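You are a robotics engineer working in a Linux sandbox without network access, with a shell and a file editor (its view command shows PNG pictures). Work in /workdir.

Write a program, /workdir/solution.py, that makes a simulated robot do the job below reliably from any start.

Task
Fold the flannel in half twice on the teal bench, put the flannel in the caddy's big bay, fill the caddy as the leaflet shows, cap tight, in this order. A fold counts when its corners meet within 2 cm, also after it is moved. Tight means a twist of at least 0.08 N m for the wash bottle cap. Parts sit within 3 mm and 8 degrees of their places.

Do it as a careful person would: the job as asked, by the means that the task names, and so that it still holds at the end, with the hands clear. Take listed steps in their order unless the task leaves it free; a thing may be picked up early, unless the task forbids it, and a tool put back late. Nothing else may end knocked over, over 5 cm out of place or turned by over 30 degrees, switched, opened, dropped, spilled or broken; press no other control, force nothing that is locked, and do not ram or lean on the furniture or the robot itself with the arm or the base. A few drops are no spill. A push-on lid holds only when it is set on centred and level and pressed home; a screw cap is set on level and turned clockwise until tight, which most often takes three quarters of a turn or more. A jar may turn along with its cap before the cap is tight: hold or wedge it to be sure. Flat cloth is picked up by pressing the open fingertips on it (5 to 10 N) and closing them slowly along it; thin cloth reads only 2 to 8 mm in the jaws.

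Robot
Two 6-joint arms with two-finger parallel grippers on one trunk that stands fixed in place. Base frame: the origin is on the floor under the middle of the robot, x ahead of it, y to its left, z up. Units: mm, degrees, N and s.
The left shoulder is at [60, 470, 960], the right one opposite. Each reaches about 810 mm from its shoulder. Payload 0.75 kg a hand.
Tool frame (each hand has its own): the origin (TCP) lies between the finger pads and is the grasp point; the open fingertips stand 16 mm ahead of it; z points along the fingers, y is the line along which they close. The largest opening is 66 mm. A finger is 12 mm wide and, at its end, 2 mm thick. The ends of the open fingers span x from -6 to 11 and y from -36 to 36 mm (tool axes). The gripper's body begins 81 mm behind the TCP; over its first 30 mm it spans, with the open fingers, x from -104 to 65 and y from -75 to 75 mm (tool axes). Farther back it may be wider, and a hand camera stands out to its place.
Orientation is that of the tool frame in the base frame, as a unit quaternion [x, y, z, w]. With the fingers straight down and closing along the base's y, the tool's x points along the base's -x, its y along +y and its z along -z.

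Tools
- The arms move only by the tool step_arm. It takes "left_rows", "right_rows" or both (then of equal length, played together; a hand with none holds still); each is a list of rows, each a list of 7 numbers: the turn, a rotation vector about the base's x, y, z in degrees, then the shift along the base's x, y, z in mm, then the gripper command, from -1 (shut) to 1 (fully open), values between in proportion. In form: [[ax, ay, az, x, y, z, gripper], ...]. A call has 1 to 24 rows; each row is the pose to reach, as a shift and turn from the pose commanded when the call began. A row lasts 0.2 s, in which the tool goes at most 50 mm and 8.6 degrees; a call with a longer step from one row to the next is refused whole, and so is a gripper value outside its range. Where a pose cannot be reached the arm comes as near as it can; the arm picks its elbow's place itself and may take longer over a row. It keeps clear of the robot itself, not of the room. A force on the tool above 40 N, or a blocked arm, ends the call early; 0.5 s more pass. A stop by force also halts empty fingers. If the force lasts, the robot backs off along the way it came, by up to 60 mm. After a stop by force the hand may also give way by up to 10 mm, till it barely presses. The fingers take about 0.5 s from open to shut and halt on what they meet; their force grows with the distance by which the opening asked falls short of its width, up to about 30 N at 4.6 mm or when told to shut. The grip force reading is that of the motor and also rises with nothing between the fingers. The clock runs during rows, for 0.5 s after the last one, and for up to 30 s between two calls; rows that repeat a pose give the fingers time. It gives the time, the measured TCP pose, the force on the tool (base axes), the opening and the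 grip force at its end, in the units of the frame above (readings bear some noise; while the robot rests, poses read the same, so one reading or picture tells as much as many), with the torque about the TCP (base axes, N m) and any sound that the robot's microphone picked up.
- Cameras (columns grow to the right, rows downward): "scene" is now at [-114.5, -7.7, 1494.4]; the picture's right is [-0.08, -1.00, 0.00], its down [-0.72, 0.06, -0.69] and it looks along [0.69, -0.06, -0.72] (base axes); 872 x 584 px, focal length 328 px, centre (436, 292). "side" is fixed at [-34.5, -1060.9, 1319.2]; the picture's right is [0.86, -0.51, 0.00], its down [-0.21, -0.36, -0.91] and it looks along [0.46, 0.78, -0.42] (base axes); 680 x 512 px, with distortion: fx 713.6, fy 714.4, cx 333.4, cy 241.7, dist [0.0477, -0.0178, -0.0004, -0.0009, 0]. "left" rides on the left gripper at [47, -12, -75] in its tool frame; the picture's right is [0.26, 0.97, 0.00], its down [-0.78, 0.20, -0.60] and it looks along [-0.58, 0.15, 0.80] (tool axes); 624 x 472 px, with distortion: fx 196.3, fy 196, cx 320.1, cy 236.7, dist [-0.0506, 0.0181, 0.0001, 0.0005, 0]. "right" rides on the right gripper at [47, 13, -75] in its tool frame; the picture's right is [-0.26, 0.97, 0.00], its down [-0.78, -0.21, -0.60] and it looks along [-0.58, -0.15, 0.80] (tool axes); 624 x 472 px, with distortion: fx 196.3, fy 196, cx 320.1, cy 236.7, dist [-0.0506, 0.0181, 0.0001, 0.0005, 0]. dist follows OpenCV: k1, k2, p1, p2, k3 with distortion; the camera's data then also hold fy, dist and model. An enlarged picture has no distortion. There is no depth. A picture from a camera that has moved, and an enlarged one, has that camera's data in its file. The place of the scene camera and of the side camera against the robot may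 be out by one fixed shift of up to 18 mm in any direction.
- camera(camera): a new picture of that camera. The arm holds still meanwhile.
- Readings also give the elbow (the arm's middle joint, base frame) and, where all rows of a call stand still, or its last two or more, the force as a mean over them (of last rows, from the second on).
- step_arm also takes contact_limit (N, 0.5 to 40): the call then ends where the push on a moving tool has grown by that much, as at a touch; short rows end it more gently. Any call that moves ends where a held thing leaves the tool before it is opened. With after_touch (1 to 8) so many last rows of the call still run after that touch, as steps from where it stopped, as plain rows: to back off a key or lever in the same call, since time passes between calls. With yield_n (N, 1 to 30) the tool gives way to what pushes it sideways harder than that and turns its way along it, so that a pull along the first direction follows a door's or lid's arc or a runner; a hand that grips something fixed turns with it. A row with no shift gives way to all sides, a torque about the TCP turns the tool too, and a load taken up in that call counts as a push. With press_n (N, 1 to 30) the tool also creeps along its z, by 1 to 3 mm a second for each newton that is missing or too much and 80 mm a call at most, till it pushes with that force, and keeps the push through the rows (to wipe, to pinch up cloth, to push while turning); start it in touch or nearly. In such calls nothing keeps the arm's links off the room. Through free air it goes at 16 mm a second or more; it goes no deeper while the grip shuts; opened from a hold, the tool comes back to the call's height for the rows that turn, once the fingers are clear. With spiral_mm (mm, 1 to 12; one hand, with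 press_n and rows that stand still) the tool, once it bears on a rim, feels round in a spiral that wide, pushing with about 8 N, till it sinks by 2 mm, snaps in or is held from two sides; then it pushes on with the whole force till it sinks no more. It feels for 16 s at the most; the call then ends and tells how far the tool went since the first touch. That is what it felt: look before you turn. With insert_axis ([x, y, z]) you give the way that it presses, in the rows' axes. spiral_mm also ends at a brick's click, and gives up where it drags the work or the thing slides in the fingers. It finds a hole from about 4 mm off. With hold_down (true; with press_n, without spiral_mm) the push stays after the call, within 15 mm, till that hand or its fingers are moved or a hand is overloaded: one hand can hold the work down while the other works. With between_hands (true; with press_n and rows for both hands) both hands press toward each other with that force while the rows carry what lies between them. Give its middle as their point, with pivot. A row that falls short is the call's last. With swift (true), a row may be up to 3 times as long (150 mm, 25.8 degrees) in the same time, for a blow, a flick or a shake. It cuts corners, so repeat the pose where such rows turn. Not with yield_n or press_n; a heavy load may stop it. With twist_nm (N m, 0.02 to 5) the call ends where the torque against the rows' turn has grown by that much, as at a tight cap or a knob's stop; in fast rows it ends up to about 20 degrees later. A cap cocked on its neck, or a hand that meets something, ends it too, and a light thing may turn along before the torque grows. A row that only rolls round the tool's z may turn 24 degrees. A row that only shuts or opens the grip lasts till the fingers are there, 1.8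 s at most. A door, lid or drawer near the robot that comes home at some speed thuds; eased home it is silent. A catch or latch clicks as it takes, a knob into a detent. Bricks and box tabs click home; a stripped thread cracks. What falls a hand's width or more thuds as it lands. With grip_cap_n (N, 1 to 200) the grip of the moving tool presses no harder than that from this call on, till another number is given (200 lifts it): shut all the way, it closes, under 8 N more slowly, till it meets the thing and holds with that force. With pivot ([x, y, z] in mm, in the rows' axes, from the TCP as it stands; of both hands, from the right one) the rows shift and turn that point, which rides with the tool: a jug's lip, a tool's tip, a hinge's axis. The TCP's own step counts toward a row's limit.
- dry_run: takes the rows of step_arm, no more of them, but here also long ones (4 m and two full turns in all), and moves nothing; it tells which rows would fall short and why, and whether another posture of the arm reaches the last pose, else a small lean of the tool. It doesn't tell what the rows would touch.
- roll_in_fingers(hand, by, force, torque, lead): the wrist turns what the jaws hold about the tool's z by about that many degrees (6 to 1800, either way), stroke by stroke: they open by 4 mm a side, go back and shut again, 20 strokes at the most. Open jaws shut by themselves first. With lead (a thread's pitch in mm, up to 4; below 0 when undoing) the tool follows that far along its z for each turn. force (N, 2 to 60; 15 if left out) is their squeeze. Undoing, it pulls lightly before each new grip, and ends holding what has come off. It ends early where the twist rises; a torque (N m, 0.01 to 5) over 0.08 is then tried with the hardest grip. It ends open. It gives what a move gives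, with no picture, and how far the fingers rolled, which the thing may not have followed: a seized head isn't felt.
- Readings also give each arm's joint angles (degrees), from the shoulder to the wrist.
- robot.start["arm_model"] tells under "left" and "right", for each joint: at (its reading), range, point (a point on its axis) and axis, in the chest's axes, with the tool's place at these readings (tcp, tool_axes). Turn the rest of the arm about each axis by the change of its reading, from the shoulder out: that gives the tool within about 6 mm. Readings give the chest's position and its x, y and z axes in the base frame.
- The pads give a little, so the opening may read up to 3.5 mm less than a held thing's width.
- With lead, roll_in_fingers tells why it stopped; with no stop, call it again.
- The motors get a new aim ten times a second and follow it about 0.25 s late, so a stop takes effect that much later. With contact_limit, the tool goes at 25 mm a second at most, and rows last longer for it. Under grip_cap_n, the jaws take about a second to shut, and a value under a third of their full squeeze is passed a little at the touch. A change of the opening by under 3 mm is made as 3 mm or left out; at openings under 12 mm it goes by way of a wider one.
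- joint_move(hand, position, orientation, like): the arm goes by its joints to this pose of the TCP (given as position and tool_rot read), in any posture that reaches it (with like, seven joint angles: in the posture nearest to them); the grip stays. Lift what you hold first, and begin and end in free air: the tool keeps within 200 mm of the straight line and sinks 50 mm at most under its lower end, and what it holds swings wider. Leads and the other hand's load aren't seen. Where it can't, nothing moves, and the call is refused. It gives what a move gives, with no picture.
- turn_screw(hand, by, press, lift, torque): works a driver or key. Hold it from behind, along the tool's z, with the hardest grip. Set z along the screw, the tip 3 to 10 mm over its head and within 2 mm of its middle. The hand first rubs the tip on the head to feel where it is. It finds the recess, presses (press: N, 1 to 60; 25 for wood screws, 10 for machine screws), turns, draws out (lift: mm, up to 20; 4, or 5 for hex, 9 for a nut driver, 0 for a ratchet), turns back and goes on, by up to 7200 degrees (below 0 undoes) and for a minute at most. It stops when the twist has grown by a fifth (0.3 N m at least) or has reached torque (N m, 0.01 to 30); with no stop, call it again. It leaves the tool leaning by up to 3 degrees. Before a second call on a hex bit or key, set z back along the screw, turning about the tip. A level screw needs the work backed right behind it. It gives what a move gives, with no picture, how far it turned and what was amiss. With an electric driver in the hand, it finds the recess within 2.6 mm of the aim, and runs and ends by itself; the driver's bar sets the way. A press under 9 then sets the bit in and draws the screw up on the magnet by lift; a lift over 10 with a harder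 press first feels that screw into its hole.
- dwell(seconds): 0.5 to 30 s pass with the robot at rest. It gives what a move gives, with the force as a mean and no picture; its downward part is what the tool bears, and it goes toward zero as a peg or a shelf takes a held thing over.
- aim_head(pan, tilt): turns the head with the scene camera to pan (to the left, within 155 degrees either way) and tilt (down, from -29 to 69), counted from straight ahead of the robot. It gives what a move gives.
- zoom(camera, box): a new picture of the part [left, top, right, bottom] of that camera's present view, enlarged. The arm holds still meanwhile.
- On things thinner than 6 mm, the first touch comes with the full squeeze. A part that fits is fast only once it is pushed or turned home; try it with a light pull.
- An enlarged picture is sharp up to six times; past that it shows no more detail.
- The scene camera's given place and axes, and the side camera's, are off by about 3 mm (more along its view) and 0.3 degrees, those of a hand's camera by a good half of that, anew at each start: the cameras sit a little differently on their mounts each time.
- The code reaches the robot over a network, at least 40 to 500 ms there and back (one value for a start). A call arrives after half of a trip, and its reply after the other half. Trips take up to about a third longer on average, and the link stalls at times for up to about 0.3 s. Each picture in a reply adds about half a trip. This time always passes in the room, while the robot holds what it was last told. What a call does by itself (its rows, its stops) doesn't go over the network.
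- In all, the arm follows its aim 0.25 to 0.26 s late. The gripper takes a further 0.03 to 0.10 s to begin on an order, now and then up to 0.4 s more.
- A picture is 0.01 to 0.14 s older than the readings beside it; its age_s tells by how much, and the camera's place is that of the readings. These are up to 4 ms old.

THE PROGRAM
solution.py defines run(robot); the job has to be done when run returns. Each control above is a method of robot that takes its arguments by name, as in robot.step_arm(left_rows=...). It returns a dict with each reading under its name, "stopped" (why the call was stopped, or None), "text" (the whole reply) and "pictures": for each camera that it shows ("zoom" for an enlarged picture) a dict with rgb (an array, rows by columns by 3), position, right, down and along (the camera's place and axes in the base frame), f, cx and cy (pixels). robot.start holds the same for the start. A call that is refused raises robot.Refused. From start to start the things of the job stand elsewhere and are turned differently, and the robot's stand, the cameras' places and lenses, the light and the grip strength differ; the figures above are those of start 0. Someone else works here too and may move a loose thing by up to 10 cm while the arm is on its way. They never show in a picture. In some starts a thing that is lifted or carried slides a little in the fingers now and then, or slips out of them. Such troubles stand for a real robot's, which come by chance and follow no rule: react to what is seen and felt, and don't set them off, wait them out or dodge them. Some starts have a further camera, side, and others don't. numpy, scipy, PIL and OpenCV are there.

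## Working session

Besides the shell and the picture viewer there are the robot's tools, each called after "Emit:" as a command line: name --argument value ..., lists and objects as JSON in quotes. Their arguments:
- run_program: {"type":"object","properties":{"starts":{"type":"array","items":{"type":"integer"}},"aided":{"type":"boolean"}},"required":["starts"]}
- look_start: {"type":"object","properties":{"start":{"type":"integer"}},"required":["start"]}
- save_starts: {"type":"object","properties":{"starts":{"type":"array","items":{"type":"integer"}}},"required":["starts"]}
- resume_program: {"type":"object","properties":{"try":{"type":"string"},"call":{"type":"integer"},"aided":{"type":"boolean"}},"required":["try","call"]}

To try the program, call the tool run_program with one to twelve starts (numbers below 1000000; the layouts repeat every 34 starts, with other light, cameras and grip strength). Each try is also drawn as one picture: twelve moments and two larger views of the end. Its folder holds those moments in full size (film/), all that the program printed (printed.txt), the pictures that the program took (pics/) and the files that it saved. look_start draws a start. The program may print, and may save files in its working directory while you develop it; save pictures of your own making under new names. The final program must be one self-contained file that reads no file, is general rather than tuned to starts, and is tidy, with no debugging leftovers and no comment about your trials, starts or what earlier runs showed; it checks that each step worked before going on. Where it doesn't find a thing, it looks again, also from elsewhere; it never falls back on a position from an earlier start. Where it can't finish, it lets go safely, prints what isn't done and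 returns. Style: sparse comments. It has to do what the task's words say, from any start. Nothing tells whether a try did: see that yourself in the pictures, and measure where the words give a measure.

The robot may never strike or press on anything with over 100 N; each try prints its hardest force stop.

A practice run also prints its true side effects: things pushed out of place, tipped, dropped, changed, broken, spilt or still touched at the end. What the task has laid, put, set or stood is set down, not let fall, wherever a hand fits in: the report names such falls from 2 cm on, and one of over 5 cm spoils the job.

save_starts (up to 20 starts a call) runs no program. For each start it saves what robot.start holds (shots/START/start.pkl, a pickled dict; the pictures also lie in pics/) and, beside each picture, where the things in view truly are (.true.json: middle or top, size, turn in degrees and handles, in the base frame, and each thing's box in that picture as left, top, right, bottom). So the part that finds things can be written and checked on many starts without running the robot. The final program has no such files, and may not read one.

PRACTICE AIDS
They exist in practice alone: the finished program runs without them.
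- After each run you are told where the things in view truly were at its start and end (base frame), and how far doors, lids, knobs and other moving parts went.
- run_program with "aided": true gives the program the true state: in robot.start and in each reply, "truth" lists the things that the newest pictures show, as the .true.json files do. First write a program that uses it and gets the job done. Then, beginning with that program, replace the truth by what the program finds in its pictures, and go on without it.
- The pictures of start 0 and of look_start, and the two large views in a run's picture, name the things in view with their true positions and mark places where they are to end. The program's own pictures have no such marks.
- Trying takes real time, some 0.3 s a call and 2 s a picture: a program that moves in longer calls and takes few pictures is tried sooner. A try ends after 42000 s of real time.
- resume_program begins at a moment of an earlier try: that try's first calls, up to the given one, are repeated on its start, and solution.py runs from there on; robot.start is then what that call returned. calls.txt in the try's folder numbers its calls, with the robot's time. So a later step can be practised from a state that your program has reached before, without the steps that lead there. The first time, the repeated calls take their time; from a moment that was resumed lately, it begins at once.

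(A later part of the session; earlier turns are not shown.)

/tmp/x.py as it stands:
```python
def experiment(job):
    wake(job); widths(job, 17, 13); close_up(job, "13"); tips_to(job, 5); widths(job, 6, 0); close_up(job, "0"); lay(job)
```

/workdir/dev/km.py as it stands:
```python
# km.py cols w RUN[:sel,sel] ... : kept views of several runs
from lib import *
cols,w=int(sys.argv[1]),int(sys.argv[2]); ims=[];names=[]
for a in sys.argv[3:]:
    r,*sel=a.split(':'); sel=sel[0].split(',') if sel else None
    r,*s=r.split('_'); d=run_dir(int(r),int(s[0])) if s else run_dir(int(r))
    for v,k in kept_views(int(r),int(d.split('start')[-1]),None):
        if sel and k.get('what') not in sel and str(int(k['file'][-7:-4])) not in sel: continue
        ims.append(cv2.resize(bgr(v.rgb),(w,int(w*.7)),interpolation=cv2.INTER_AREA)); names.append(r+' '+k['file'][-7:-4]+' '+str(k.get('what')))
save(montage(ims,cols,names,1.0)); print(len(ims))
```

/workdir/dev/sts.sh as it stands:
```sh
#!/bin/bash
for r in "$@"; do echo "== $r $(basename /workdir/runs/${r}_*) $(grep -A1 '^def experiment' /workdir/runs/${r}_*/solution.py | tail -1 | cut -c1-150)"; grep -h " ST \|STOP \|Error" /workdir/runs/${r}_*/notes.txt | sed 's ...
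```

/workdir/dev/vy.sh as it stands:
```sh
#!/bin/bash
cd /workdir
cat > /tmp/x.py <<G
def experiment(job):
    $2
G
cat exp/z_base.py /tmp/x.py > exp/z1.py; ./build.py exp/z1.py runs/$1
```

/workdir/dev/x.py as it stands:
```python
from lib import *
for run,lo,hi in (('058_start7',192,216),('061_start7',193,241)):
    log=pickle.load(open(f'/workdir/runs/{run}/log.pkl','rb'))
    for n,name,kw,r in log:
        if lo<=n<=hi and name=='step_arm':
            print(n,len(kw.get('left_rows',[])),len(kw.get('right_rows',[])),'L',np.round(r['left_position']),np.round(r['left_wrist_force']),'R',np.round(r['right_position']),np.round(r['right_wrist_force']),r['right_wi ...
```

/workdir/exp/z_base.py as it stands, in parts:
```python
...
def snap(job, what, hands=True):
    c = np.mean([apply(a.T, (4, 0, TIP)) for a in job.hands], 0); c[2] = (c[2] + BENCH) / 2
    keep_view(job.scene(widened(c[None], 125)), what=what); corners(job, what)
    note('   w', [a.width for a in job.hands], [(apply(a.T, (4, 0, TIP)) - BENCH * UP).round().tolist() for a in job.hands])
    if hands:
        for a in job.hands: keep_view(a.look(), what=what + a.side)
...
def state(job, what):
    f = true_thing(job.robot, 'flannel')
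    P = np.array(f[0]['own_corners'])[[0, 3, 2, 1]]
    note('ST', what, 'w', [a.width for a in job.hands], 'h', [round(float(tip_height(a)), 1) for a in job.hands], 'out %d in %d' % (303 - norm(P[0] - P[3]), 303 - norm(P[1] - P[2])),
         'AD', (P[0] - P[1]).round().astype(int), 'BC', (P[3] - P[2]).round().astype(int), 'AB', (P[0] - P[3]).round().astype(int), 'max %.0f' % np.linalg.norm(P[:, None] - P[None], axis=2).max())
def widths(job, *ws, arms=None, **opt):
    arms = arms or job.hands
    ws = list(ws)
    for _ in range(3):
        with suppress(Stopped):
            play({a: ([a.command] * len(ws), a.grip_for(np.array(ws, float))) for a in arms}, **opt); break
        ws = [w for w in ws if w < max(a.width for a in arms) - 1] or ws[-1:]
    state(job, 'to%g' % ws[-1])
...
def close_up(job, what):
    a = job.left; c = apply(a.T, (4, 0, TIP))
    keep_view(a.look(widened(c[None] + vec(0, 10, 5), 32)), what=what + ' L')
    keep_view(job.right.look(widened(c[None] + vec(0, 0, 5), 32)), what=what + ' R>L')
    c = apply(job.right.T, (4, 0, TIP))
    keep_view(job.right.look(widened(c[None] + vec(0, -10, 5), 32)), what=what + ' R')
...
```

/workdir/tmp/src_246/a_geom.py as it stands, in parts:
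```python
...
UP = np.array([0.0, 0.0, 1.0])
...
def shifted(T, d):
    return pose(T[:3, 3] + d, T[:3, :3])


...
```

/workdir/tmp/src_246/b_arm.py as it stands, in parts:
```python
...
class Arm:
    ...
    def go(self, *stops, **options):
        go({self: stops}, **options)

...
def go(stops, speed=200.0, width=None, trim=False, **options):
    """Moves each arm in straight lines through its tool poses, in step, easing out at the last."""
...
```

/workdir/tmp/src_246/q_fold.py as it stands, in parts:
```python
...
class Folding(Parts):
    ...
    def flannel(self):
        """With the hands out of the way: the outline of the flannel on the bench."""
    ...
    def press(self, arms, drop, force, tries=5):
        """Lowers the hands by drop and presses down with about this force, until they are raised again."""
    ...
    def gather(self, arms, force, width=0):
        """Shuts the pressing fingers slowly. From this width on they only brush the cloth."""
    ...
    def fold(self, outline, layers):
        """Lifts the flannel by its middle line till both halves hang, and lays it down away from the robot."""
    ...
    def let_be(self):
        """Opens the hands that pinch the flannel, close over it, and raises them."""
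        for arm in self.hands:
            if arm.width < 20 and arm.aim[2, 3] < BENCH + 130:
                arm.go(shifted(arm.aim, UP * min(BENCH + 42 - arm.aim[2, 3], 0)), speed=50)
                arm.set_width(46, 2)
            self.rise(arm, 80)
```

Emit:
resume_program --try "246_start1083" --call 115 --aided true

```text
start 1083: the program ran to its end; ended at 286 s after 17 calls; force stops 0; side effects: none; picture: runs/262_start1083/film.png
truly, at the start (base frame, mm): flannel middle [504.0, 295.0, 741.0], its own corners [[400.0, 491.0, 741.0], [312.0, 202.0, 741.0], [600.0, 107.0, 741.0], [689.0, 396.0, 743.0]], 100% lying open; teal bench top [620.0, 80.0, 740.0], turned -90.0 degrees; caddy's big bay top [551.0, -70.0, 748.0], turned -90.0 degrees; velvet record brush middle [423.0, -326.0, 758.0], turned -174.0 degrees; record wash bottle middle [437.0, -256.0, 780.0], turned 109.0 degrees; record weight middle [337.0, -250.0, 758.0], turned -115.0 degrees; spindle adapter middle [545.0, -431.0, 749.0], turned 11.0 degrees; spindle adapter middle [527.0, -244.0, 749.0], turned -9.0 degrees; stylus brush middle [650.0, -312.0, 760.0], turned -111.0 degrees; wash bottle cap middle [413.0, -438.0, 749.0], turned -100.0 degrees; brush stand middle [595.0, -235.0, 749.0], turned 180.0 degrees; record care caddy middle [485.0, -70.0, 761.0], turned -90.0 degrees
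truly, at the end (base frame, mm): flannel middle [416.0, 107.0, 752.0], its own corners [[367.0, 209.0, 741.0], [359.0, 213.0, 742.0], [335.0, 117.0, 741.0], [414.0, 46.0, 742.0]], 32% lying open; teal bench top [620.0, 80.0, 740.0], turned -90.0 degrees; caddy's big bay top [551.0, -70.0, 748.0], turned -90.0 degrees; velvet record brush middle [423.0, -326.0, 758.0], turned -174.0 degrees; record wash bottle middle [437.0, -256.0, 780.0], turned 109.0 degrees; record weight middle [337.0, -250.0, 758.0], turned -115.0 degrees; spindle adapter middle [545.0, -431.0, 749.0], turned 11.0 degrees; spindle adapter middle [527.0, -244.0, 749.0], turned -9.0 degrees; stylus brush middle [650.0, -312.0, 760.0], turned -111.0 degrees; wash bottle cap middle [413.0, -438.0, 749.0], turned -100.0 degrees; record care caddy middle [485.0, -70.0, 761.0], turned -90.0 degrees; leaflet middle [826.0, -43.0, 873.0], turned -82.0 degrees; brush stand middle [595.0, -235.0, 749.0], turned 180.0 degrees
```

```bash
cd /workdir; dev/sts.sh 262; cd dev; python3 km.py 3 480 261:32,33,34 262:33,34,35,38,39,40,41
```

```text
== 262 262_start1083     wake(job); widths(job, 17, 13); close_up(job, "13"); tips_to(job, 5); widths(job, 6, 0); close_up(job, "0"); lay(job)
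to13 w [12.4, 12.4] h [3.2, 1.5] out 34 in 32 AD [3 8 2] BC [5 6 0] AB [268 6 2] max 273
up w [12.4, 12.4] h [6.5, 6.3] out 23 in 20 AD [2 9 2] BC [5 6 0] AB [279 0 2] max 284
to0 w [2.0, 8.0] h [6.5, 5.8] out 34 in 19 AD [ 0 11 1] BC [15 11 2] AB [268 -6 -1] max 283
hung w [2.0, 8.0] h [161.4, 160.5] out 281 in 215 AD [-56 154 24] BC [-19 89 32] AB [20 -2 -8] max 176
laid w [28.0, 28.0] h [75.7, 80.8] out 294 in 196 AD [-47 163 -1] BC [24 96 1] AB [ 8 -4 -1] max 176
8
```

View /workdir/tmp/a.png

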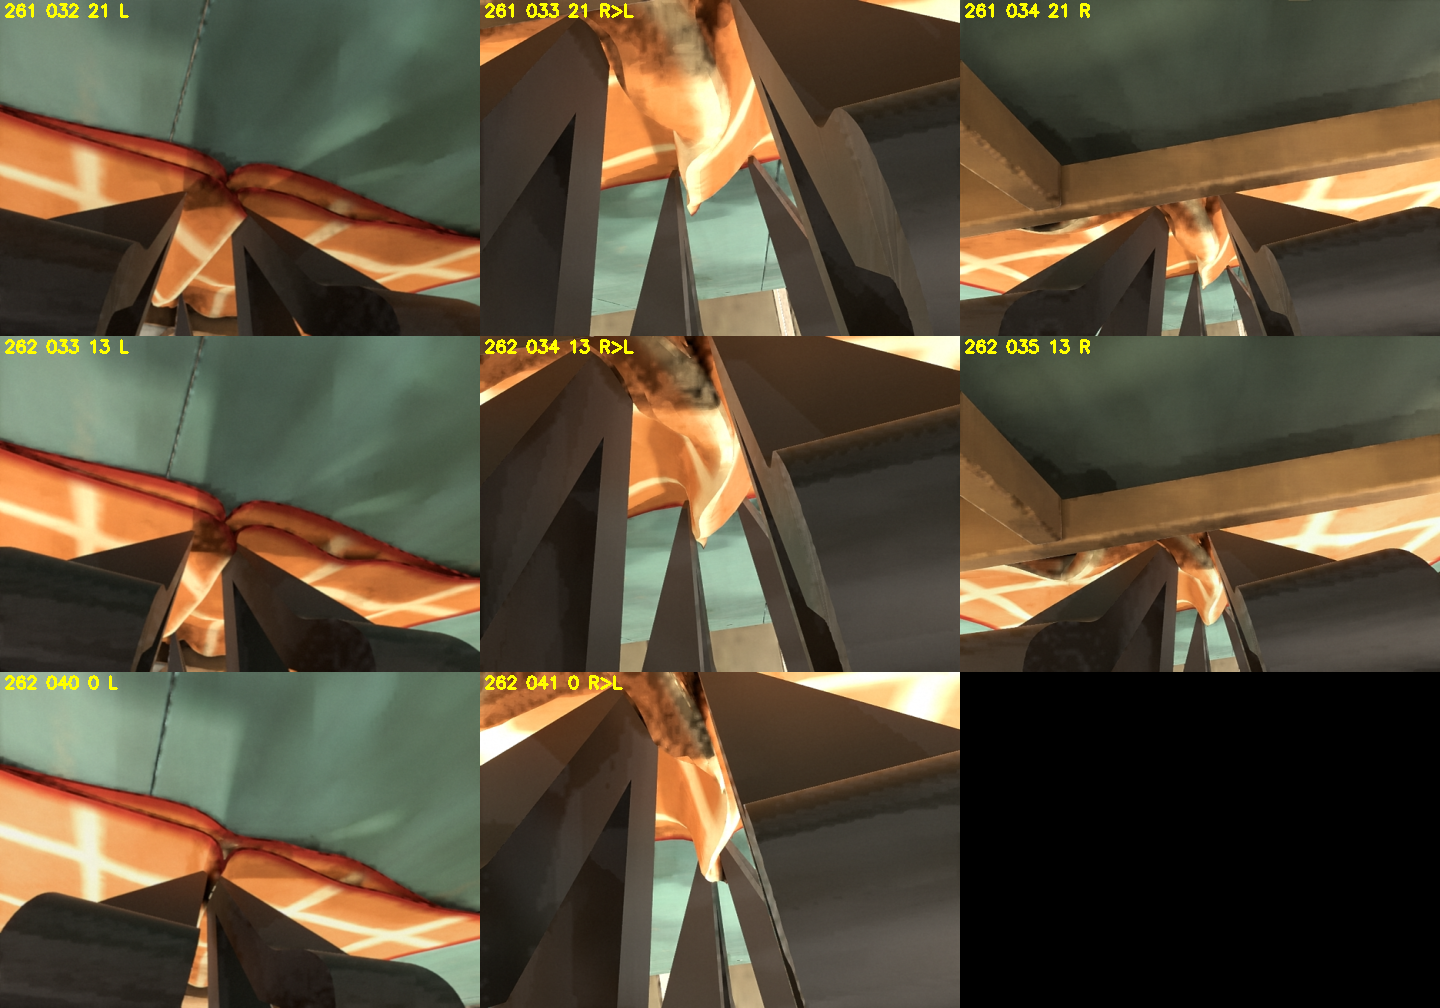

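```bash
cd /workdir; dev/vy.sh 247_start1083/ck_cal.pkl 'wake(job); note([a.value("wrist_force") for a in job.hands], [np.degrees(a.T[2, 1]) for a in job.hands]); close_up(job, "50"); state(job, "50"); widths(job, 43); close_up(job, "43"); widths(job, 36); close_up(job, "36"); widths(job, 28); close_up(job, "28")'
```

```text
resume at call 31
2411 lines
```

Emit:
resume_program --try "246_start1083" --call 113 --aided true

```text
start 1083: the program ran to its end; ended at 265 s after 15 calls; force stops 0; side effects: polishing cloth is still touched; picture: runs/263_start1083/film.png
truly, at the start (base frame, mm): flannel middle [504.0, 295.0, 741.0], its own corners [[400.0, 491.0, 741.0], [312.0, 202.0, 741.0], [600.0, 107.0, 741.0], [689.0, 396.0, 743.0]], 100% lying open; teal bench top [620.0, 80.0, 740.0], turned -90.0 degrees; caddy's big bay top [551.0, -70.0, 748.0], turned -90.0 degrees; velvet record brush middle [423.0, -326.0, 758.0], turned -174.0 degrees; record wash bottle middle [437.0, -256.0, 780.0], turned 109.0 degrees; record weight middle [337.0, -250.0, 758.0], turned -115.0 degrees; spindle adapter middle [545.0, -431.0, 749.0], turned 11.0 degrees; spindle adapter middle [527.0, -244.0, 749.0], turned -9.0 degrees; stylus brush middle [650.0, -312.0, 760.0], turned -111.0 degrees; wash bottle cap middle [413.0, -438.0, 749.0], turned -100.0 degrees; brush stand middle [595.0, -235.0, 749.0], turned 180.0 degrees; record care caddy middle [485.0, -70.0, 761.0], turned -90.0 degrees
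truly, at the end (base frame, mm): flannel middle [429.0, 117.0, 743.0], its own corners [[567.0, 202.0, 743.0], [295.0, 186.0, 741.0], [290.0, 180.0, 741.0], [563.0, 193.0, 741.0]], 48% lying open; teal bench top [620.0, 80.0, 740.0], turned -90.0 degrees; caddy's big bay top [551.0, -70.0, 748.0], turned -90.0 degrees; velvet record brush middle [423.0, -326.0, 758.0], turned -174.0 degrees; record wash bottle middle [437.0, -256.0, 780.0], turned 109.0 degrees; record weight middle [337.0, -250.0, 758.0], turned -115.0 degrees; spindle adapter middle [545.0, -431.0, 749.0], turned 11.0 degrees; spindle adapter middle [527.0, -244.0, 749.0], turned -9.0 degrees; stylus brush middle [650.0, -312.0, 760.0], turned -111.0 degrees; wash bottle cap middle [413.0, -438.0, 749.0], turned -100.0 degrees; record care caddy middle [485.0, -70.0, 761.0], turned -90.0 degrees; brush stand middle [595.0, -235.0, 749.0], turned 180.0 degrees; leaflet middle [826.0, -43.0, 873.0], turned -82.0 degrees
```

```bash
cd /workdir; dev/sts.sh 263; head -1 runs/263*/notes.txt; cd dev; python3 km.py 3 480 263
```

```text
== 263 263_start1083     wake(job); note([a.value("wrist_force") for a in job.hands], [np.degrees(a.T[2, 1]) for a in job.hands]); close_up(job, "50"); state(job, "50"); w
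50 w [50.2, 49.6] h [0.9, -0.1] out 3 in 4 AD [ 5 11 2] BC [5 6 0] AB [298 26 2] max 305
to43 w [41.2, 43.2] h [1.1, -0.3] out 15 in 13 AD [ 4 11 2] BC [6 6 0] AB [287 18 2] max 294
to36 w [34.2, 34.0] h [1.1, -0.3] out 21 in 20 AD [ 4 10 2] BC [5 6 0] AB [281 17 2] max 287
to28 w [27.6, 27.2] h [1.0, -0.3] out 30 in 29 AD [4 9 2] BC [5 6 0] AB [272 16 2] max 278
[31 256s] [array([-7.7,  4.1, 20.3]), array([-3.9, -5.7, 18.8])] [np.float64(-0.08193888997972398), np.float64(-0.409727123490316)]
12
```

View /workdir/tmp/a.png

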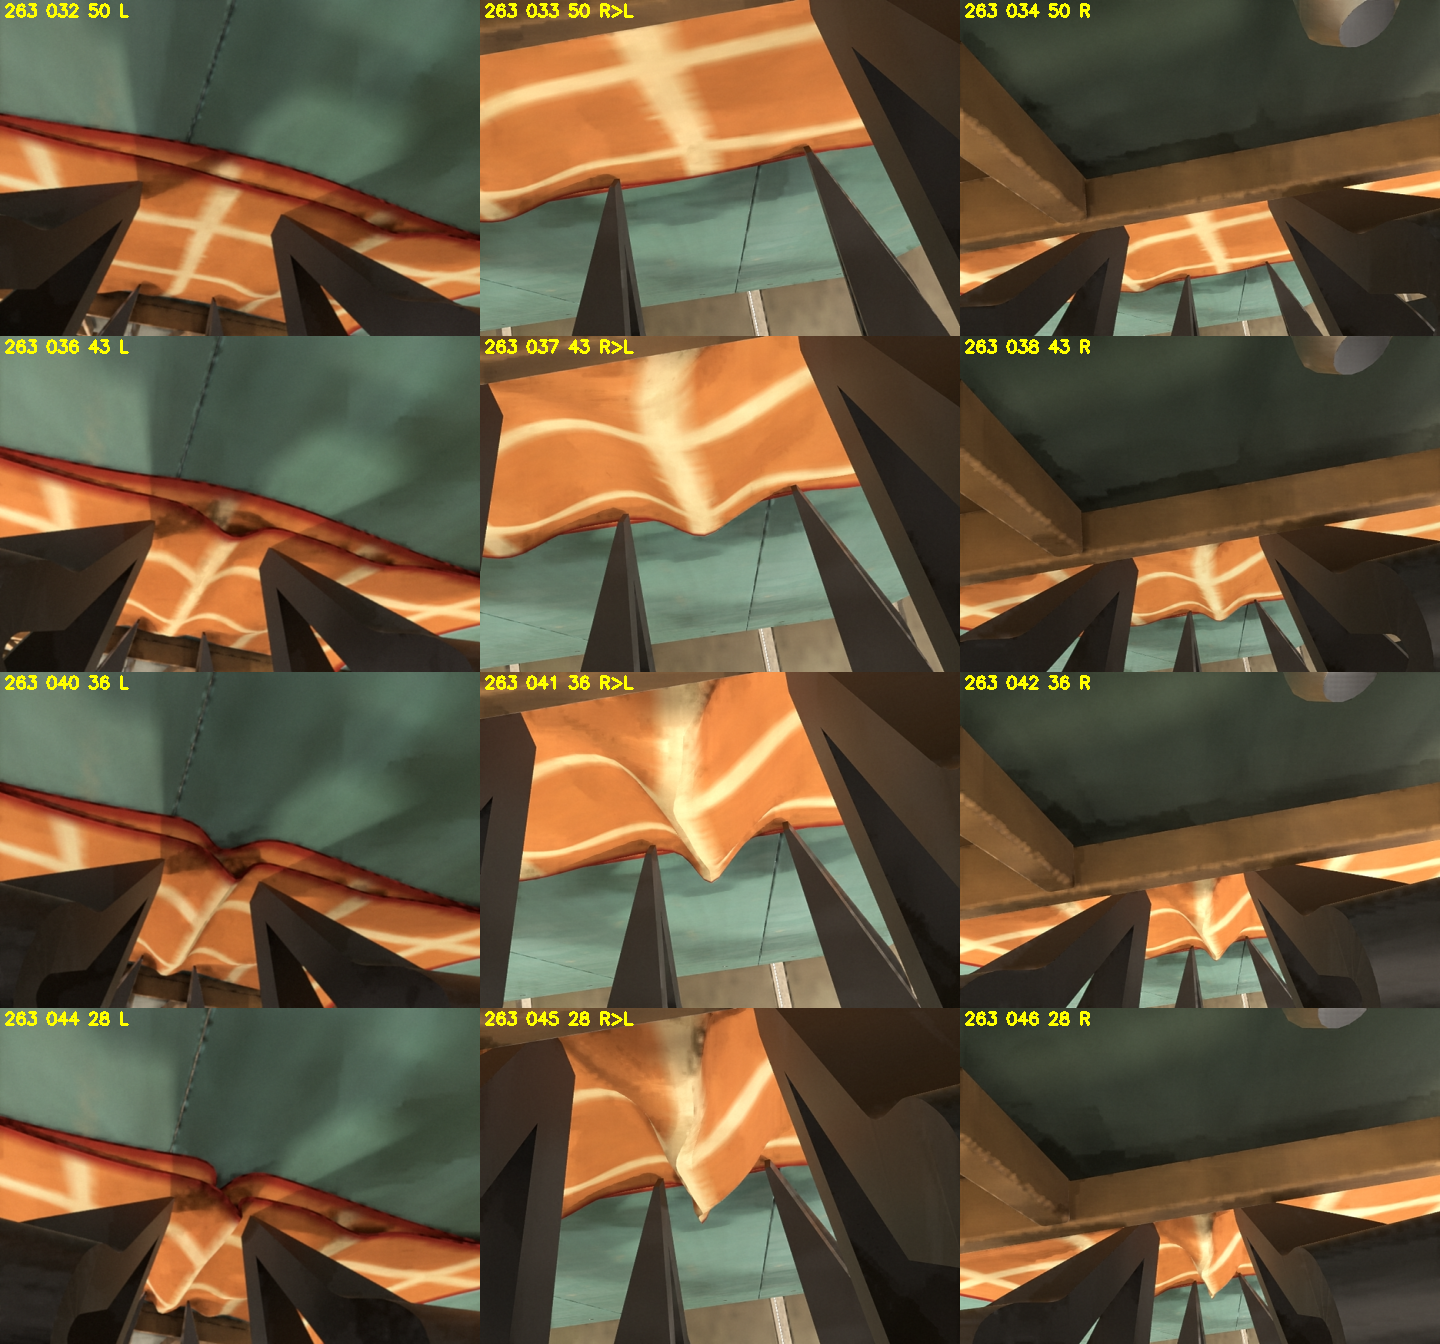

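```bash
cd /workdir; cat >> exp/z_base.py <<'E'
def repinch(job, W=30, to=21, force=18, both=False, pics=True):
    arms = list(job.hands) if both else [job.left]
    if pics: close_up(job, 'first')
    state(job, 'first')
    widths(job, W / 2, W, W, arms=arms)
    if pics: close_up(job, 'open')
    job.press(arms, 0, force); state(job, 'pressed')
    job.gather(arms, force, to); state(job, 'second')
    if pics: close_up(job, 'second')
E
dev/vy.sh 247_start1083/ck_cal.pkl 'wake(job); repinch(job); lay(job)'; ls runs/162_start0/*.pkl runs/185_start1038/*.pkl | grep ck_
```

```text
resume at call 31
2420 lines
runs/162_start0/ck_beside+++++++++++++++++++++++++.pkl
runs/162_start0/ck_beside++++++++++++++++++++++++.pkl
runs/162_start0/ck_beside+++++++++++++++++++++++.pkl
runs/162_start0/ck_beside++++++++++++++++++++++.pkl
runs/162_start0/ck_beside+++++++++++++++++++++.pkl
runs/162_start0/ck_beside++++++++++++++++++++.pkl
runs/162_start0/ck_beside+++++++++++++++++++.pkl
runs/162_start0/ck_beside++++++++++++++++++.pkl
runs/162_start0/ck_beside+++++++++++++++++.pkl
runs/162_start0/ck_beside++++++++++++++++.pkl
runs/162_start0/ck_beside+++++++++++++++.pkl
runs/162_start0/ck_beside++++++++++++++.pkl
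runs/162_start0/ck_beside+++++++++++++.pkl
runs/162_start0/ck_beside++++++++++++.pkl
runs/162_start0/ck_beside+++++++++++.pkl
runs/162_start0/ck_beside++++++++++.pkl
runs/162_start0/ck_beside+++++++++.pkl
runs/162_start0/ck_beside++++++++.pkl
runs/162_start0/ck_beside+++++++.pkl
runs/162_start0/ck_beside++++++.pkl
runs/162_start0/ck_beside+++++.pkl
runs/162_start0/ck_beside++++.pkl
runs/162_start0/ck_beside+++.pkl
runs/162_start0/ck_beside++.pkl
runs/162_start0/ck_beside+.pkl
runs/162_start0/ck_beside.pkl
runs/162_start0/ck_cal.pkl
runs/162_start0/ck_draped+.pkl
runs/162_start0/ck_draped.pkl
runs/162_start0/ck_fold1.pkl
runs/162_start0/ck_fold2.pkl
runs/162_start0/ck_hung1.pkl
runs/162_start0/ck_hung2.pkl
runs/162_start0/ck_inside++.pkl
runs/162_start0/ck_inside+.pkl
runs/162_start0/ck_inside.pkl
runs/162_start0/ck_placed1.pkl
runs/162_start0/ck_placed2.pkl
runs/162_start0/ck_squared.pkl
runs/162_start0/ck_turned+.pkl
runs/162_start0/ck_turned.pkl
runs/185_start1038/ck_beside.pkl
runs/185_start1038/ck_cal.pkl
runs/185_start1038/ck_fold1.pkl
runs/185_start1038/ck_fold2.pkl
runs/185_start1038/ck_hung1.pkl
runs/185_start1038/ck_hung2.pkl
runs/185_start1038/ck_inside+.pkl
runs/185_start1038/ck_inside.pkl
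runs/185_start1038/ck_placed1.pkl
runs/185_start1038/ck_placed2.pkl
runs/185_start1038/ck_squared.pkl
runs/185_start1038/ck_stowed.pkl
runs/185_start1038/ck_turned.pkl
```

Emit:
resume_program --try "246_start1083" --call 116 --aided true

```text
start 1083: the program ran to its end; ended at 293 s after 24 calls; force stops 0; side effects: none; picture: runs/264_start1083/film.png
truly, at the start (base frame, mm): flannel middle [504.0, 295.0, 741.0], its own corners [[400.0, 491.0, 741.0], [312.0, 202.0, 741.0], [600.0, 107.0, 741.0], [689.0, 396.0, 743.0]], 100% lying open; teal bench top [620.0, 80.0, 740.0], turned -90.0 degrees; caddy's big bay top [551.0, -70.0, 748.0], turned -90.0 degrees; velvet record brush middle [423.0, -326.0, 758.0], turned -174.0 degrees; record wash bottle middle [437.0, -256.0, 780.0], turned 109.0 degrees; record weight middle [337.0, -250.0, 758.0], turned -115.0 degrees; spindle adapter middle [545.0, -431.0, 749.0], turned 11.0 degrees; spindle adapter middle [527.0, -244.0, 749.0], turned -9.0 degrees; stylus brush middle [650.0, -312.0, 760.0], turned -111.0 degrees; wash bottle cap middle [413.0, -438.0, 749.0], turned -100.0 degrees; brush stand middle [595.0, -235.0, 749.0], turned 180.0 degrees; record care caddy middle [485.0, -70.0, 761.0], turned -90.0 degrees
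truly, at the end (base frame, mm): flannel middle [440.0, 133.0, 748.0], its own corners [[399.0, 215.0, 741.0], [373.0, 220.0, 742.0], [364.0, 219.0, 741.0], [371.0, 171.0, 741.0]], 28% lying open; teal bench top [620.0, 80.0, 740.0], turned -90.0 degrees; caddy's big bay top [551.0, -70.0, 748.0], turned -90.0 degrees; velvet record brush middle [423.0, -326.0, 758.0], turned -174.0 degrees; record wash bottle middle [437.0, -256.0, 780.0], turned 109.0 degrees; record weight middle [337.0, -250.0, 758.0], turned -115.0 degrees; spindle adapter middle [545.0, -431.0, 749.0], turned 11.0 degrees; spindle adapter middle [527.0, -244.0, 749.0], turned -9.0 degrees; stylus brush middle [650.0, -312.0, 760.0], turned -111.0 degrees; wash bottle cap middle [413.0, -438.0, 749.0], turned -100.0 degrees; record care caddy middle [485.0, -70.0, 761.0], turned -90.0 degrees; brush stand middle [595.0, -235.0, 749.0], turned 180.0 degrees; leaflet middle [826.0, -43.0, 873.0], turned -82.0 degrees
```

```bash
cd /workdir; dev/sts.sh 264; cd dev; python3 km.py 3 420 "264:first L,open L,second L" "264:first R>L,open R>L,second R>L"
```

```text
== 264 264_start1083     wake(job); repinch(job); lay(job)
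first w [2.4, 6.2] h [5.4, 2.4] out 43 in 35 AD [2 8 2] BC [11 8 1] AB [259 0 1] max 270
to30 w [30.4, 6.2] h [6.2, 2.4] out 34 in 26 AD [1 8 2] BC [9 8 1] AB [268 1 1] max 277
pressed w [30.4, 6.2] h [1.4, 2.7] out 28 in 22 AD [1 8 1] BC [7 8 1] AB [274 6 0] max 281
second w [3.0, 6.2] h [5.0, 2.7] out 82 in 37 AD [-34 38 0] BC [11 6 1] AB [220 17 -1] max 265
hung w [3.0, 2.8] h [158.2, 162.7] out 259 in 254 AD [ 2 36 18] BC [ 0 -2 9] AB [42 13 0] max 50
laid w [27.8, 27.8] h [71.8, 77.8] out 276 in 254 AD [28 44 0] BC [9 1 1] AB [26 -5 -1] max 52
6
```

View /workdir/tmp/a.png

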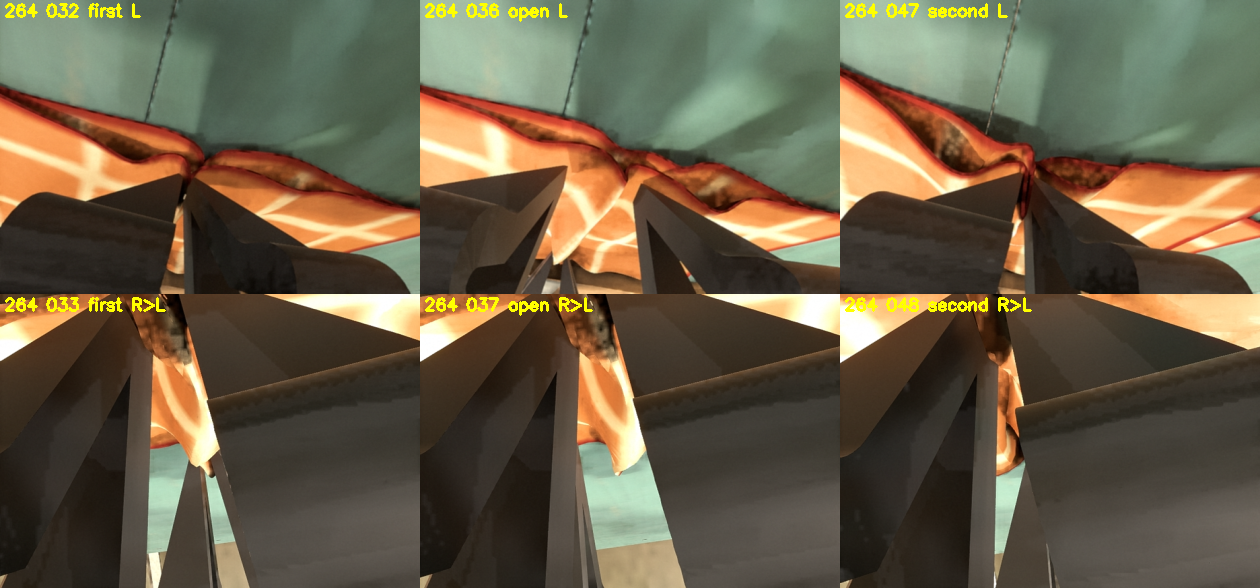

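```bash
cd /workdir; dev/vy.sh 247_start1083/ck_cal.pkl 'wake(job); widths(job, 14, 7, 0, arms=[job.right]); tips_to(job, 5, [job.left]); close_up(job, "up"); widths(job, 14, 7, 0, arms=[job.left]); close_up(job, "0"); lay(job)'
```

```text
resume at call 31
2420 lines
```

Emit:
resume_program --try "246_start1083" --call 115 --aided true

```text
start 1083: the program ran to its end; ended at 286 s after 17 calls; force stops 0; side effects: none; picture: runs/265_start1083/film.png
truly, at the start (base frame, mm): flannel middle [504.0, 295.0, 741.0], its own corners [[400.0, 491.0, 741.0], [312.0, 202.0, 741.0], [600.0, 107.0, 741.0], [689.0, 396.0, 743.0]], 100% lying open; teal bench top [620.0, 80.0, 740.0], turned -90.0 degrees; caddy's big bay top [551.0, -70.0, 748.0], turned -90.0 degrees; velvet record brush middle [423.0, -326.0, 758.0], turned -174.0 degrees; record wash bottle middle [437.0, -256.0, 780.0], turned 109.0 degrees; record weight middle [337.0, -250.0, 758.0], turned -115.0 degrees; spindle adapter middle [545.0, -431.0, 749.0], turned 11.0 degrees; spindle adapter middle [527.0, -244.0, 749.0], turned -9.0 degrees; stylus brush middle [650.0, -312.0, 760.0], turned -111.0 degrees; wash bottle cap middle [413.0, -438.0, 749.0], turned -100.0 degrees; brush stand middle [595.0, -235.0, 749.0], turned 180.0 degrees; record care caddy middle [485.0, -70.0, 761.0], turned -90.0 degrees
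truly, at the end (base frame, mm): flannel middle [435.0, 133.0, 749.0], its own corners [[396.0, 219.0, 741.0], [371.0, 220.0, 742.0], [356.0, 214.0, 741.0], [367.0, 178.0, 741.0]], 27% lying open; teal bench top [620.0, 80.0, 740.0], turned -90.0 degrees; caddy's big bay top [551.0, -70.0, 748.0], turned -90.0 degrees; velvet record brush middle [423.0, -326.0, 758.0], turned -174.0 degrees; record wash bottle middle [437.0, -256.0, 780.0], turned 109.0 degrees; record weight middle [337.0, -250.0, 758.0], turned -115.0 degrees; spindle adapter middle [545.0, -431.0, 749.0], turned 11.0 degrees; spindle adapter middle [527.0, -244.0, 749.0], turned -9.0 degrees; stylus brush middle [650.0, -312.0, 760.0], turned -111.0 degrees; wash bottle cap middle [413.0, -438.0, 749.0], turned -100.0 degrees; record care caddy middle [485.0, -70.0, 761.0], turned -90.0 degrees; brush stand middle [595.0, -235.0, 749.0], turned 180.0 degrees; leaflet middle [826.0, -43.0, 873.0], turned -82.0 degrees
```

```bash
cd /workdir; dev/sts.sh 265; cd dev; python3 km.py 3 480 "265:up L,up R>L,up R,0 L,0 R>L,0 R"
```

```text
== 265 265_start1083     wake(job); widths(job, 14, 7, 0, arms=[job.right]); tips_to(job, 5, [job.left]); close_up(job, "up"); widths(job, 14, 7, 0, arms=[job.left]); clos
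to0 w [19.2, 6.2] h [2.5, 1.9] out 32 in 29 AD [2 7 2] BC [5 6 0] AB [270 2 2] max 275
up w [19.2, 6.2] h [6.3, 1.9] out 34 in 30 AD [2 7 2] BC [7 6 1] AB [268 1 1] max 275
to0 w [2.6, 6.2] h [7.0, 2.8] out 84 in 33 AD [-29 37 0] BC [22 11 0] AB [218 8 0] max 270
hung w [2.4, 2.8] h [160.5, 162.4] out 266 in 262 AD [-2 33 16] BC [ 1 4 13] AB [34 14 0] max 44
laid w [27.6, 27.8] h [75.0, 78.5] out 277 in 265 AD [29 41 0] BC [15 6 1] AB [25 -1 -1] max 50
6
```

View /workdir/tmp/a.png

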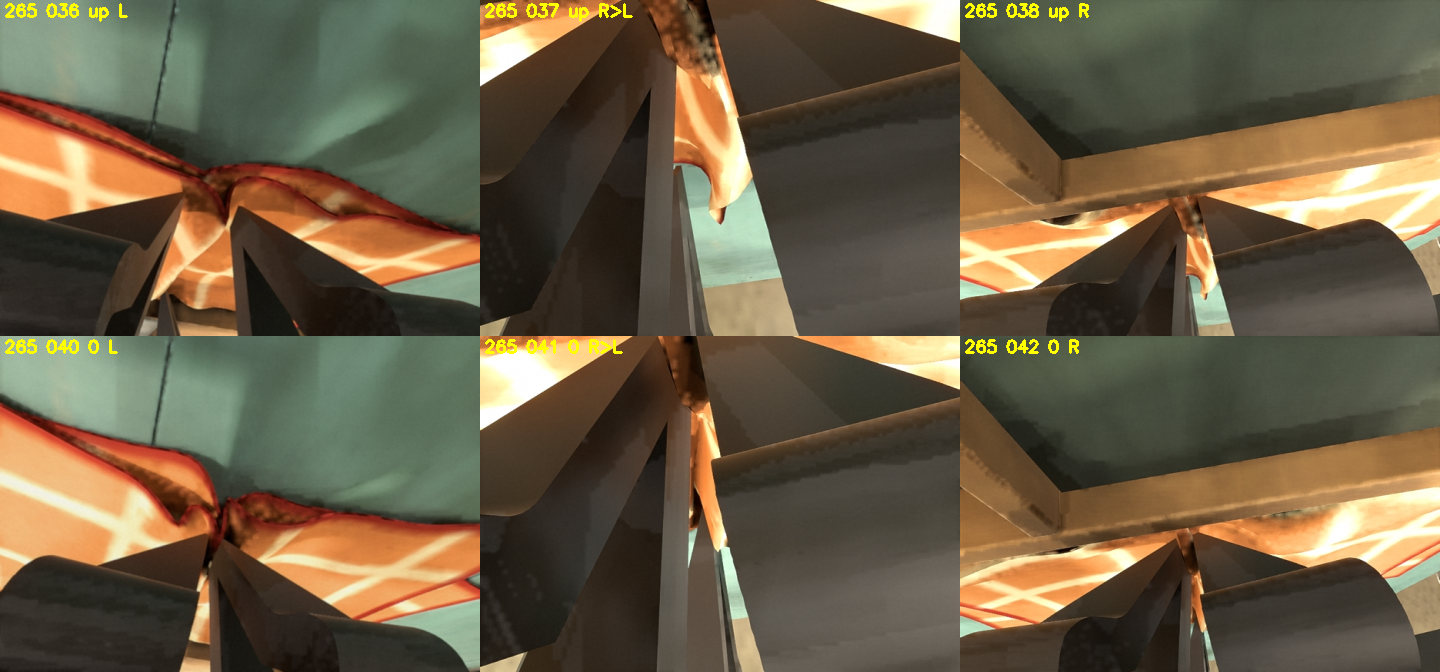

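```bash
cd /workdir; cat >> exp/z_base.py <<'E'
def spread_out(job, W=26, force=8, times=1, up=8):
    arms = list(job.hands)
    state(job, 'first')
    for k in range(times):
        widths(job, (W + job.left.width) / 2, W, W)
        job.press(arms, up * k, force); state(job, 'pressed')
        widths(job, *np.linspace(W, 66, 7)[1:])
        go({a: [shifted(a.T, UP * (12 if k < times - 1 else 35))] for a in arms}, speed=50); state(job, 'up')
    snap(job, 'spread')
def again(job):
    job.let_be(); outline = job.flannel(); job.fold(outline, 2); snap(job, 'laid', False); state(job, 'laid')
E
dev/vy.sh 247_start1083/ck_cal.pkl 'wake(job); spread_out(job); again(job)'
```

```text
resume at call 31
2431 lines
```

Emit:
resume_program --try "246_start1083" --call 116 --aided true

```text
start 1083: the program ran to its end; ended at 340 s after 39 calls; force stops 0; side effects: none; picture: runs/266_start1083/film.png
truly, at the start (base frame, mm): flannel middle [504.0, 295.0, 741.0], its own corners [[400.0, 491.0, 741.0], [312.0, 202.0, 741.0], [600.0, 107.0, 741.0], [689.0, 396.0, 743.0]], 100% lying open; teal bench top [620.0, 80.0, 740.0], turned -90.0 degrees; caddy's big bay top [551.0, -70.0, 748.0], turned -90.0 degrees; velvet record brush middle [423.0, -326.0, 758.0], turned -174.0 degrees; record wash bottle middle [437.0, -256.0, 780.0], turned 109.0 degrees; record weight middle [337.0, -250.0, 758.0], turned -115.0 degrees; spindle adapter middle [545.0, -431.0, 749.0], turned 11.0 degrees; spindle adapter middle [527.0, -244.0, 749.0], turned -9.0 degrees; stylus brush middle [650.0, -312.0, 760.0], turned -111.0 degrees; wash bottle cap middle [413.0, -438.0, 749.0], turned -100.0 degrees; brush stand middle [595.0, -235.0, 749.0], turned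 180.0 degrees; record care caddy middle [485.0, -70.0, 761.0], turned -90.0 degrees
truly, at the end (base frame, mm): flannel middle [436.0, 131.0, 749.0], its own corners [[381.0, 216.0, 741.0], [354.0, 190.0, 741.0], [350.0, 181.0, 741.0], [366.0, 202.0, 743.0]], 28% lying open; teal bench top [620.0, 80.0, 740.0], turned -90.0 degrees; caddy's big bay top [551.0, -70.0, 748.0], turned -90.0 degrees; velvet record brush middle [423.0, -326.0, 758.0], turned -174.0 degrees; record wash bottle middle [437.0, -256.0, 780.0], turned 109.0 degrees; record weight middle [337.0, -250.0, 758.0], turned -115.0 degrees; spindle adapter middle [545.0, -431.0, 749.0], turned 11.0 degrees; spindle adapter middle [527.0, -244.0, 749.0], turned -9.0 degrees; stylus brush middle [650.0, -312.0, 760.0], turned -111.0 degrees; wash bottle cap middle [413.0, -438.0, 749.0], turned -100.0 degrees; record care caddy middle [485.0, -70.0, 761.0], turned -90.0 degrees; brush stand middle [595.0, -235.0, 749.0], turned 180.0 degrees; leaflet middle [826.0, -43.0, 873.0], turned -82.0 degrees
```

```bash
cd /workdir; dev/vy.sh 247_start1084/ck_cal.pkl 'wake(job); spread_out(job); again(job)'
```

```text
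resume at call 31
2431 lines
```

Emit:
resume_program --try "246_start1084" --call 99 --aided true

```text
start 1084: the program ran to its end; ended at 271 s after 38 calls; force stops 0; side effects: none; picture: runs/267_start1084/film.png
truly, at the start (base frame, mm): flannel middle [443.0, 256.0, 741.0], its own corners [[252.0, 368.0, 741.0], [329.0, 76.0, 741.0], [624.0, 148.0, 741.0], [547.0, 440.0, 743.0]], 100% lying open; teal bench top [570.0, 30.0, 740.0], turned -90.0 degrees; caddy's big bay top [501.0, -120.0, 748.0], turned -90.0 degrees; velvet record brush middle [661.0, -369.0, 758.0], turned -31.0 degrees; record wash bottle middle [372.0, -451.0, 780.0], turned -60.0 degrees; record weight middle [388.0, -341.0, 758.0], turned 41.0 degrees; spindle adapter middle [523.0, -446.0, 749.0], turned -149.0 degrees; spindle adapter middle [617.0, -278.0, 749.0], turned 58.0 degrees; stylus brush middle [275.0, -323.0, 760.0], turned -61.0 degrees; wash bottle cap middle [372.0, -264.0, 749.0], turned 17.0 degrees; record care caddy middle [435.0, -120.0, 761.0], turned -90.0 degrees; leaflet middle [749.0, 38.0, 873.0], turned -100.0 degrees; brush stand middle [545.0, -285.0, 749.0], turned -180.0 degrees
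truly, at the end (base frame, mm): flannel middle [413.0, 83.0, 746.0], its own corners [[350.0, 149.0, 741.0], [342.0, 172.0, 742.0], [343.0, 168.0, 741.0], [330.0, 115.0, 741.0]], 28% lying open; teal bench top [570.0, 30.0, 740.0], turned -90.0 degrees; caddy's big bay top [501.0, -120.0, 748.0], turned -90.0 degrees; velvet record brush middle [661.0, -369.0, 758.0], turned -31.0 degrees; record wash bottle middle [372.0, -451.0, 780.0], turned -60.0 degrees; record weight middle [388.0, -341.0, 758.0], turned 41.0 degrees; spindle adapter middle [523.0, -446.0, 749.0], turned -149.0 degrees; spindle adapter middle [617.0, -278.0, 749.0], turned 58.0 degrees; stylus brush middle [275.0, -323.0, 760.0], turned -61.0 degrees; wash bottle cap middle [372.0, -264.0, 749.0], turned 17.0 degrees; record care caddy middle [435.0, -120.0, 761.0], turned -90.0 degrees; leaflet middle [749.0, 38.0, 873.0], turned -100.0 degrees; brush stand middle [545.0, -285.0, 749.0], turned -180.0 degrees
```

```bash
cd /workdir; dev/sts.sh 266 267; grep -h "ridge\|line \|TRUE pinched\|TRUE gath" runs/26[67]*/notes.txt; cd dev; python3 km.py 4 400 "266:spread,spreadleft,flannel,laid" "267:spread,spreadleft,flannel,laid"
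```

```text
== 266 266_start1083     wake(job); spread_out(job); again(job)
first w [2.4, 6.2] h [5.5, 1.9] out 42 in 35 AD [2 8 2] BC [10 8 1] AB [260 0 1] max 270
to26 w [26.4, 26.2] h [5.6, 1.8] out 23 in 15 AD [1 9 1] BC [9 8 1] AB [279 3 0] max 288
pressed w [26.4, 26.0] h [1.5, 0.2] out 23 in 15 AD [ 0 11 1] BC [8 8 1] AB [279 5 0] max 287
to66 w [66.0, 66.0] h [1.7, -0.1] out 9 in 1 AD [-1 11 1] BC [7 6 1] AB [293 6 0] max 301
up w [66.0, 66.0] h [38.8, 37.6] out 9 in 2 AD [ 0 12 1] BC [7 6 1] AB [293 7 0] max 300
laid w [27.6, 28.0] h [71.5, 76.8] out 265 in 276 AD [15 14 -2] BC [4 9 0] AB [27 26 0] max 47
== 267 267_start1084     wake(job); spread_out(job); again(job)
first w [4.0, 2.8] h [2.4, 2.6] out 61 in 31 AD [-32 29 0] BC [3 3 1] AB [235 55 -1] max 272
to26 w [26.0, 25.8] h [2.2, 2.1] out 54 in 23 AD [-33 29 0] BC [2 2 1] AB [243 52 -1] max 279
pressed w [26.0, 25.8] h [1.1, -0.4] out 54 in 22 AD [-33 29 0] BC [3 3 1] AB [243 51 -1] max 280
to66 w [66.0, 65.8] h [1.5, -0.4] out 48 in 16 AD [-34 26 0] BC [1 2 1] AB [250 50 -1] max 286
up w [66.0, 66.0] h [34.0, 32.7] out 47 in 16 AD [-34 27 0] BC [1 2 1] AB [250 52 -1] max 286
STOP 4 (left hand)
laid w [28.5, 27.8] h [67.9, 67.8] out 278 in 248 AD [20 34 0] BC [-1 4 1] AB [ 8 -23 -1] max 58
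[49 294s] outline [[267.0, 174.0], [276.0, 34.0], [566.0, 44.0], [564.0, 188.0]] [300.53 149.14] 2.30
[53 306s]   line left 6.75
[54 306s]   line right -4.00
[60 314s]    TRUE gathered [[557, 188, 2], [295, 188, 1], [290, 184, 1], [556, 177, 1]] top 21.00 AB 11 DC 6 max 267
[63 323s]    TRUE pinched [[555, 184, 2], [294, 182, 2], [289, 179, 1], [554, 173, 1]] top 30.00 AB 11 DC 6 max 266
[63 323s]   ridge left 2.60
[63 323s]   ridge right 6.00
[48 232s] outline [[232.0, 143.0], [246.0, -6.0], [533.0, 44.0], [479.0, 195.0]] [301.41 160.7 ] 11.52
[52 243s]   line left 9.50
[53 243s]   line right 1.50
[59 251s]    TRUE gathered [[477, 195, 1], [247, 145, 2], [251, 145, 1], [507, 168, 1]] top 24.00 AB 40 DC 4 max 261
[62 255s]    TRUE pinched [[483, 183, 1], [255, 157, 2], [255, 155, 1], [508, 153, 1]] top 24.00 AB 39 DC 2 max 253
[62 255s]   ridge left 3.50
[62 255s]   ridge right 2.80
8
```

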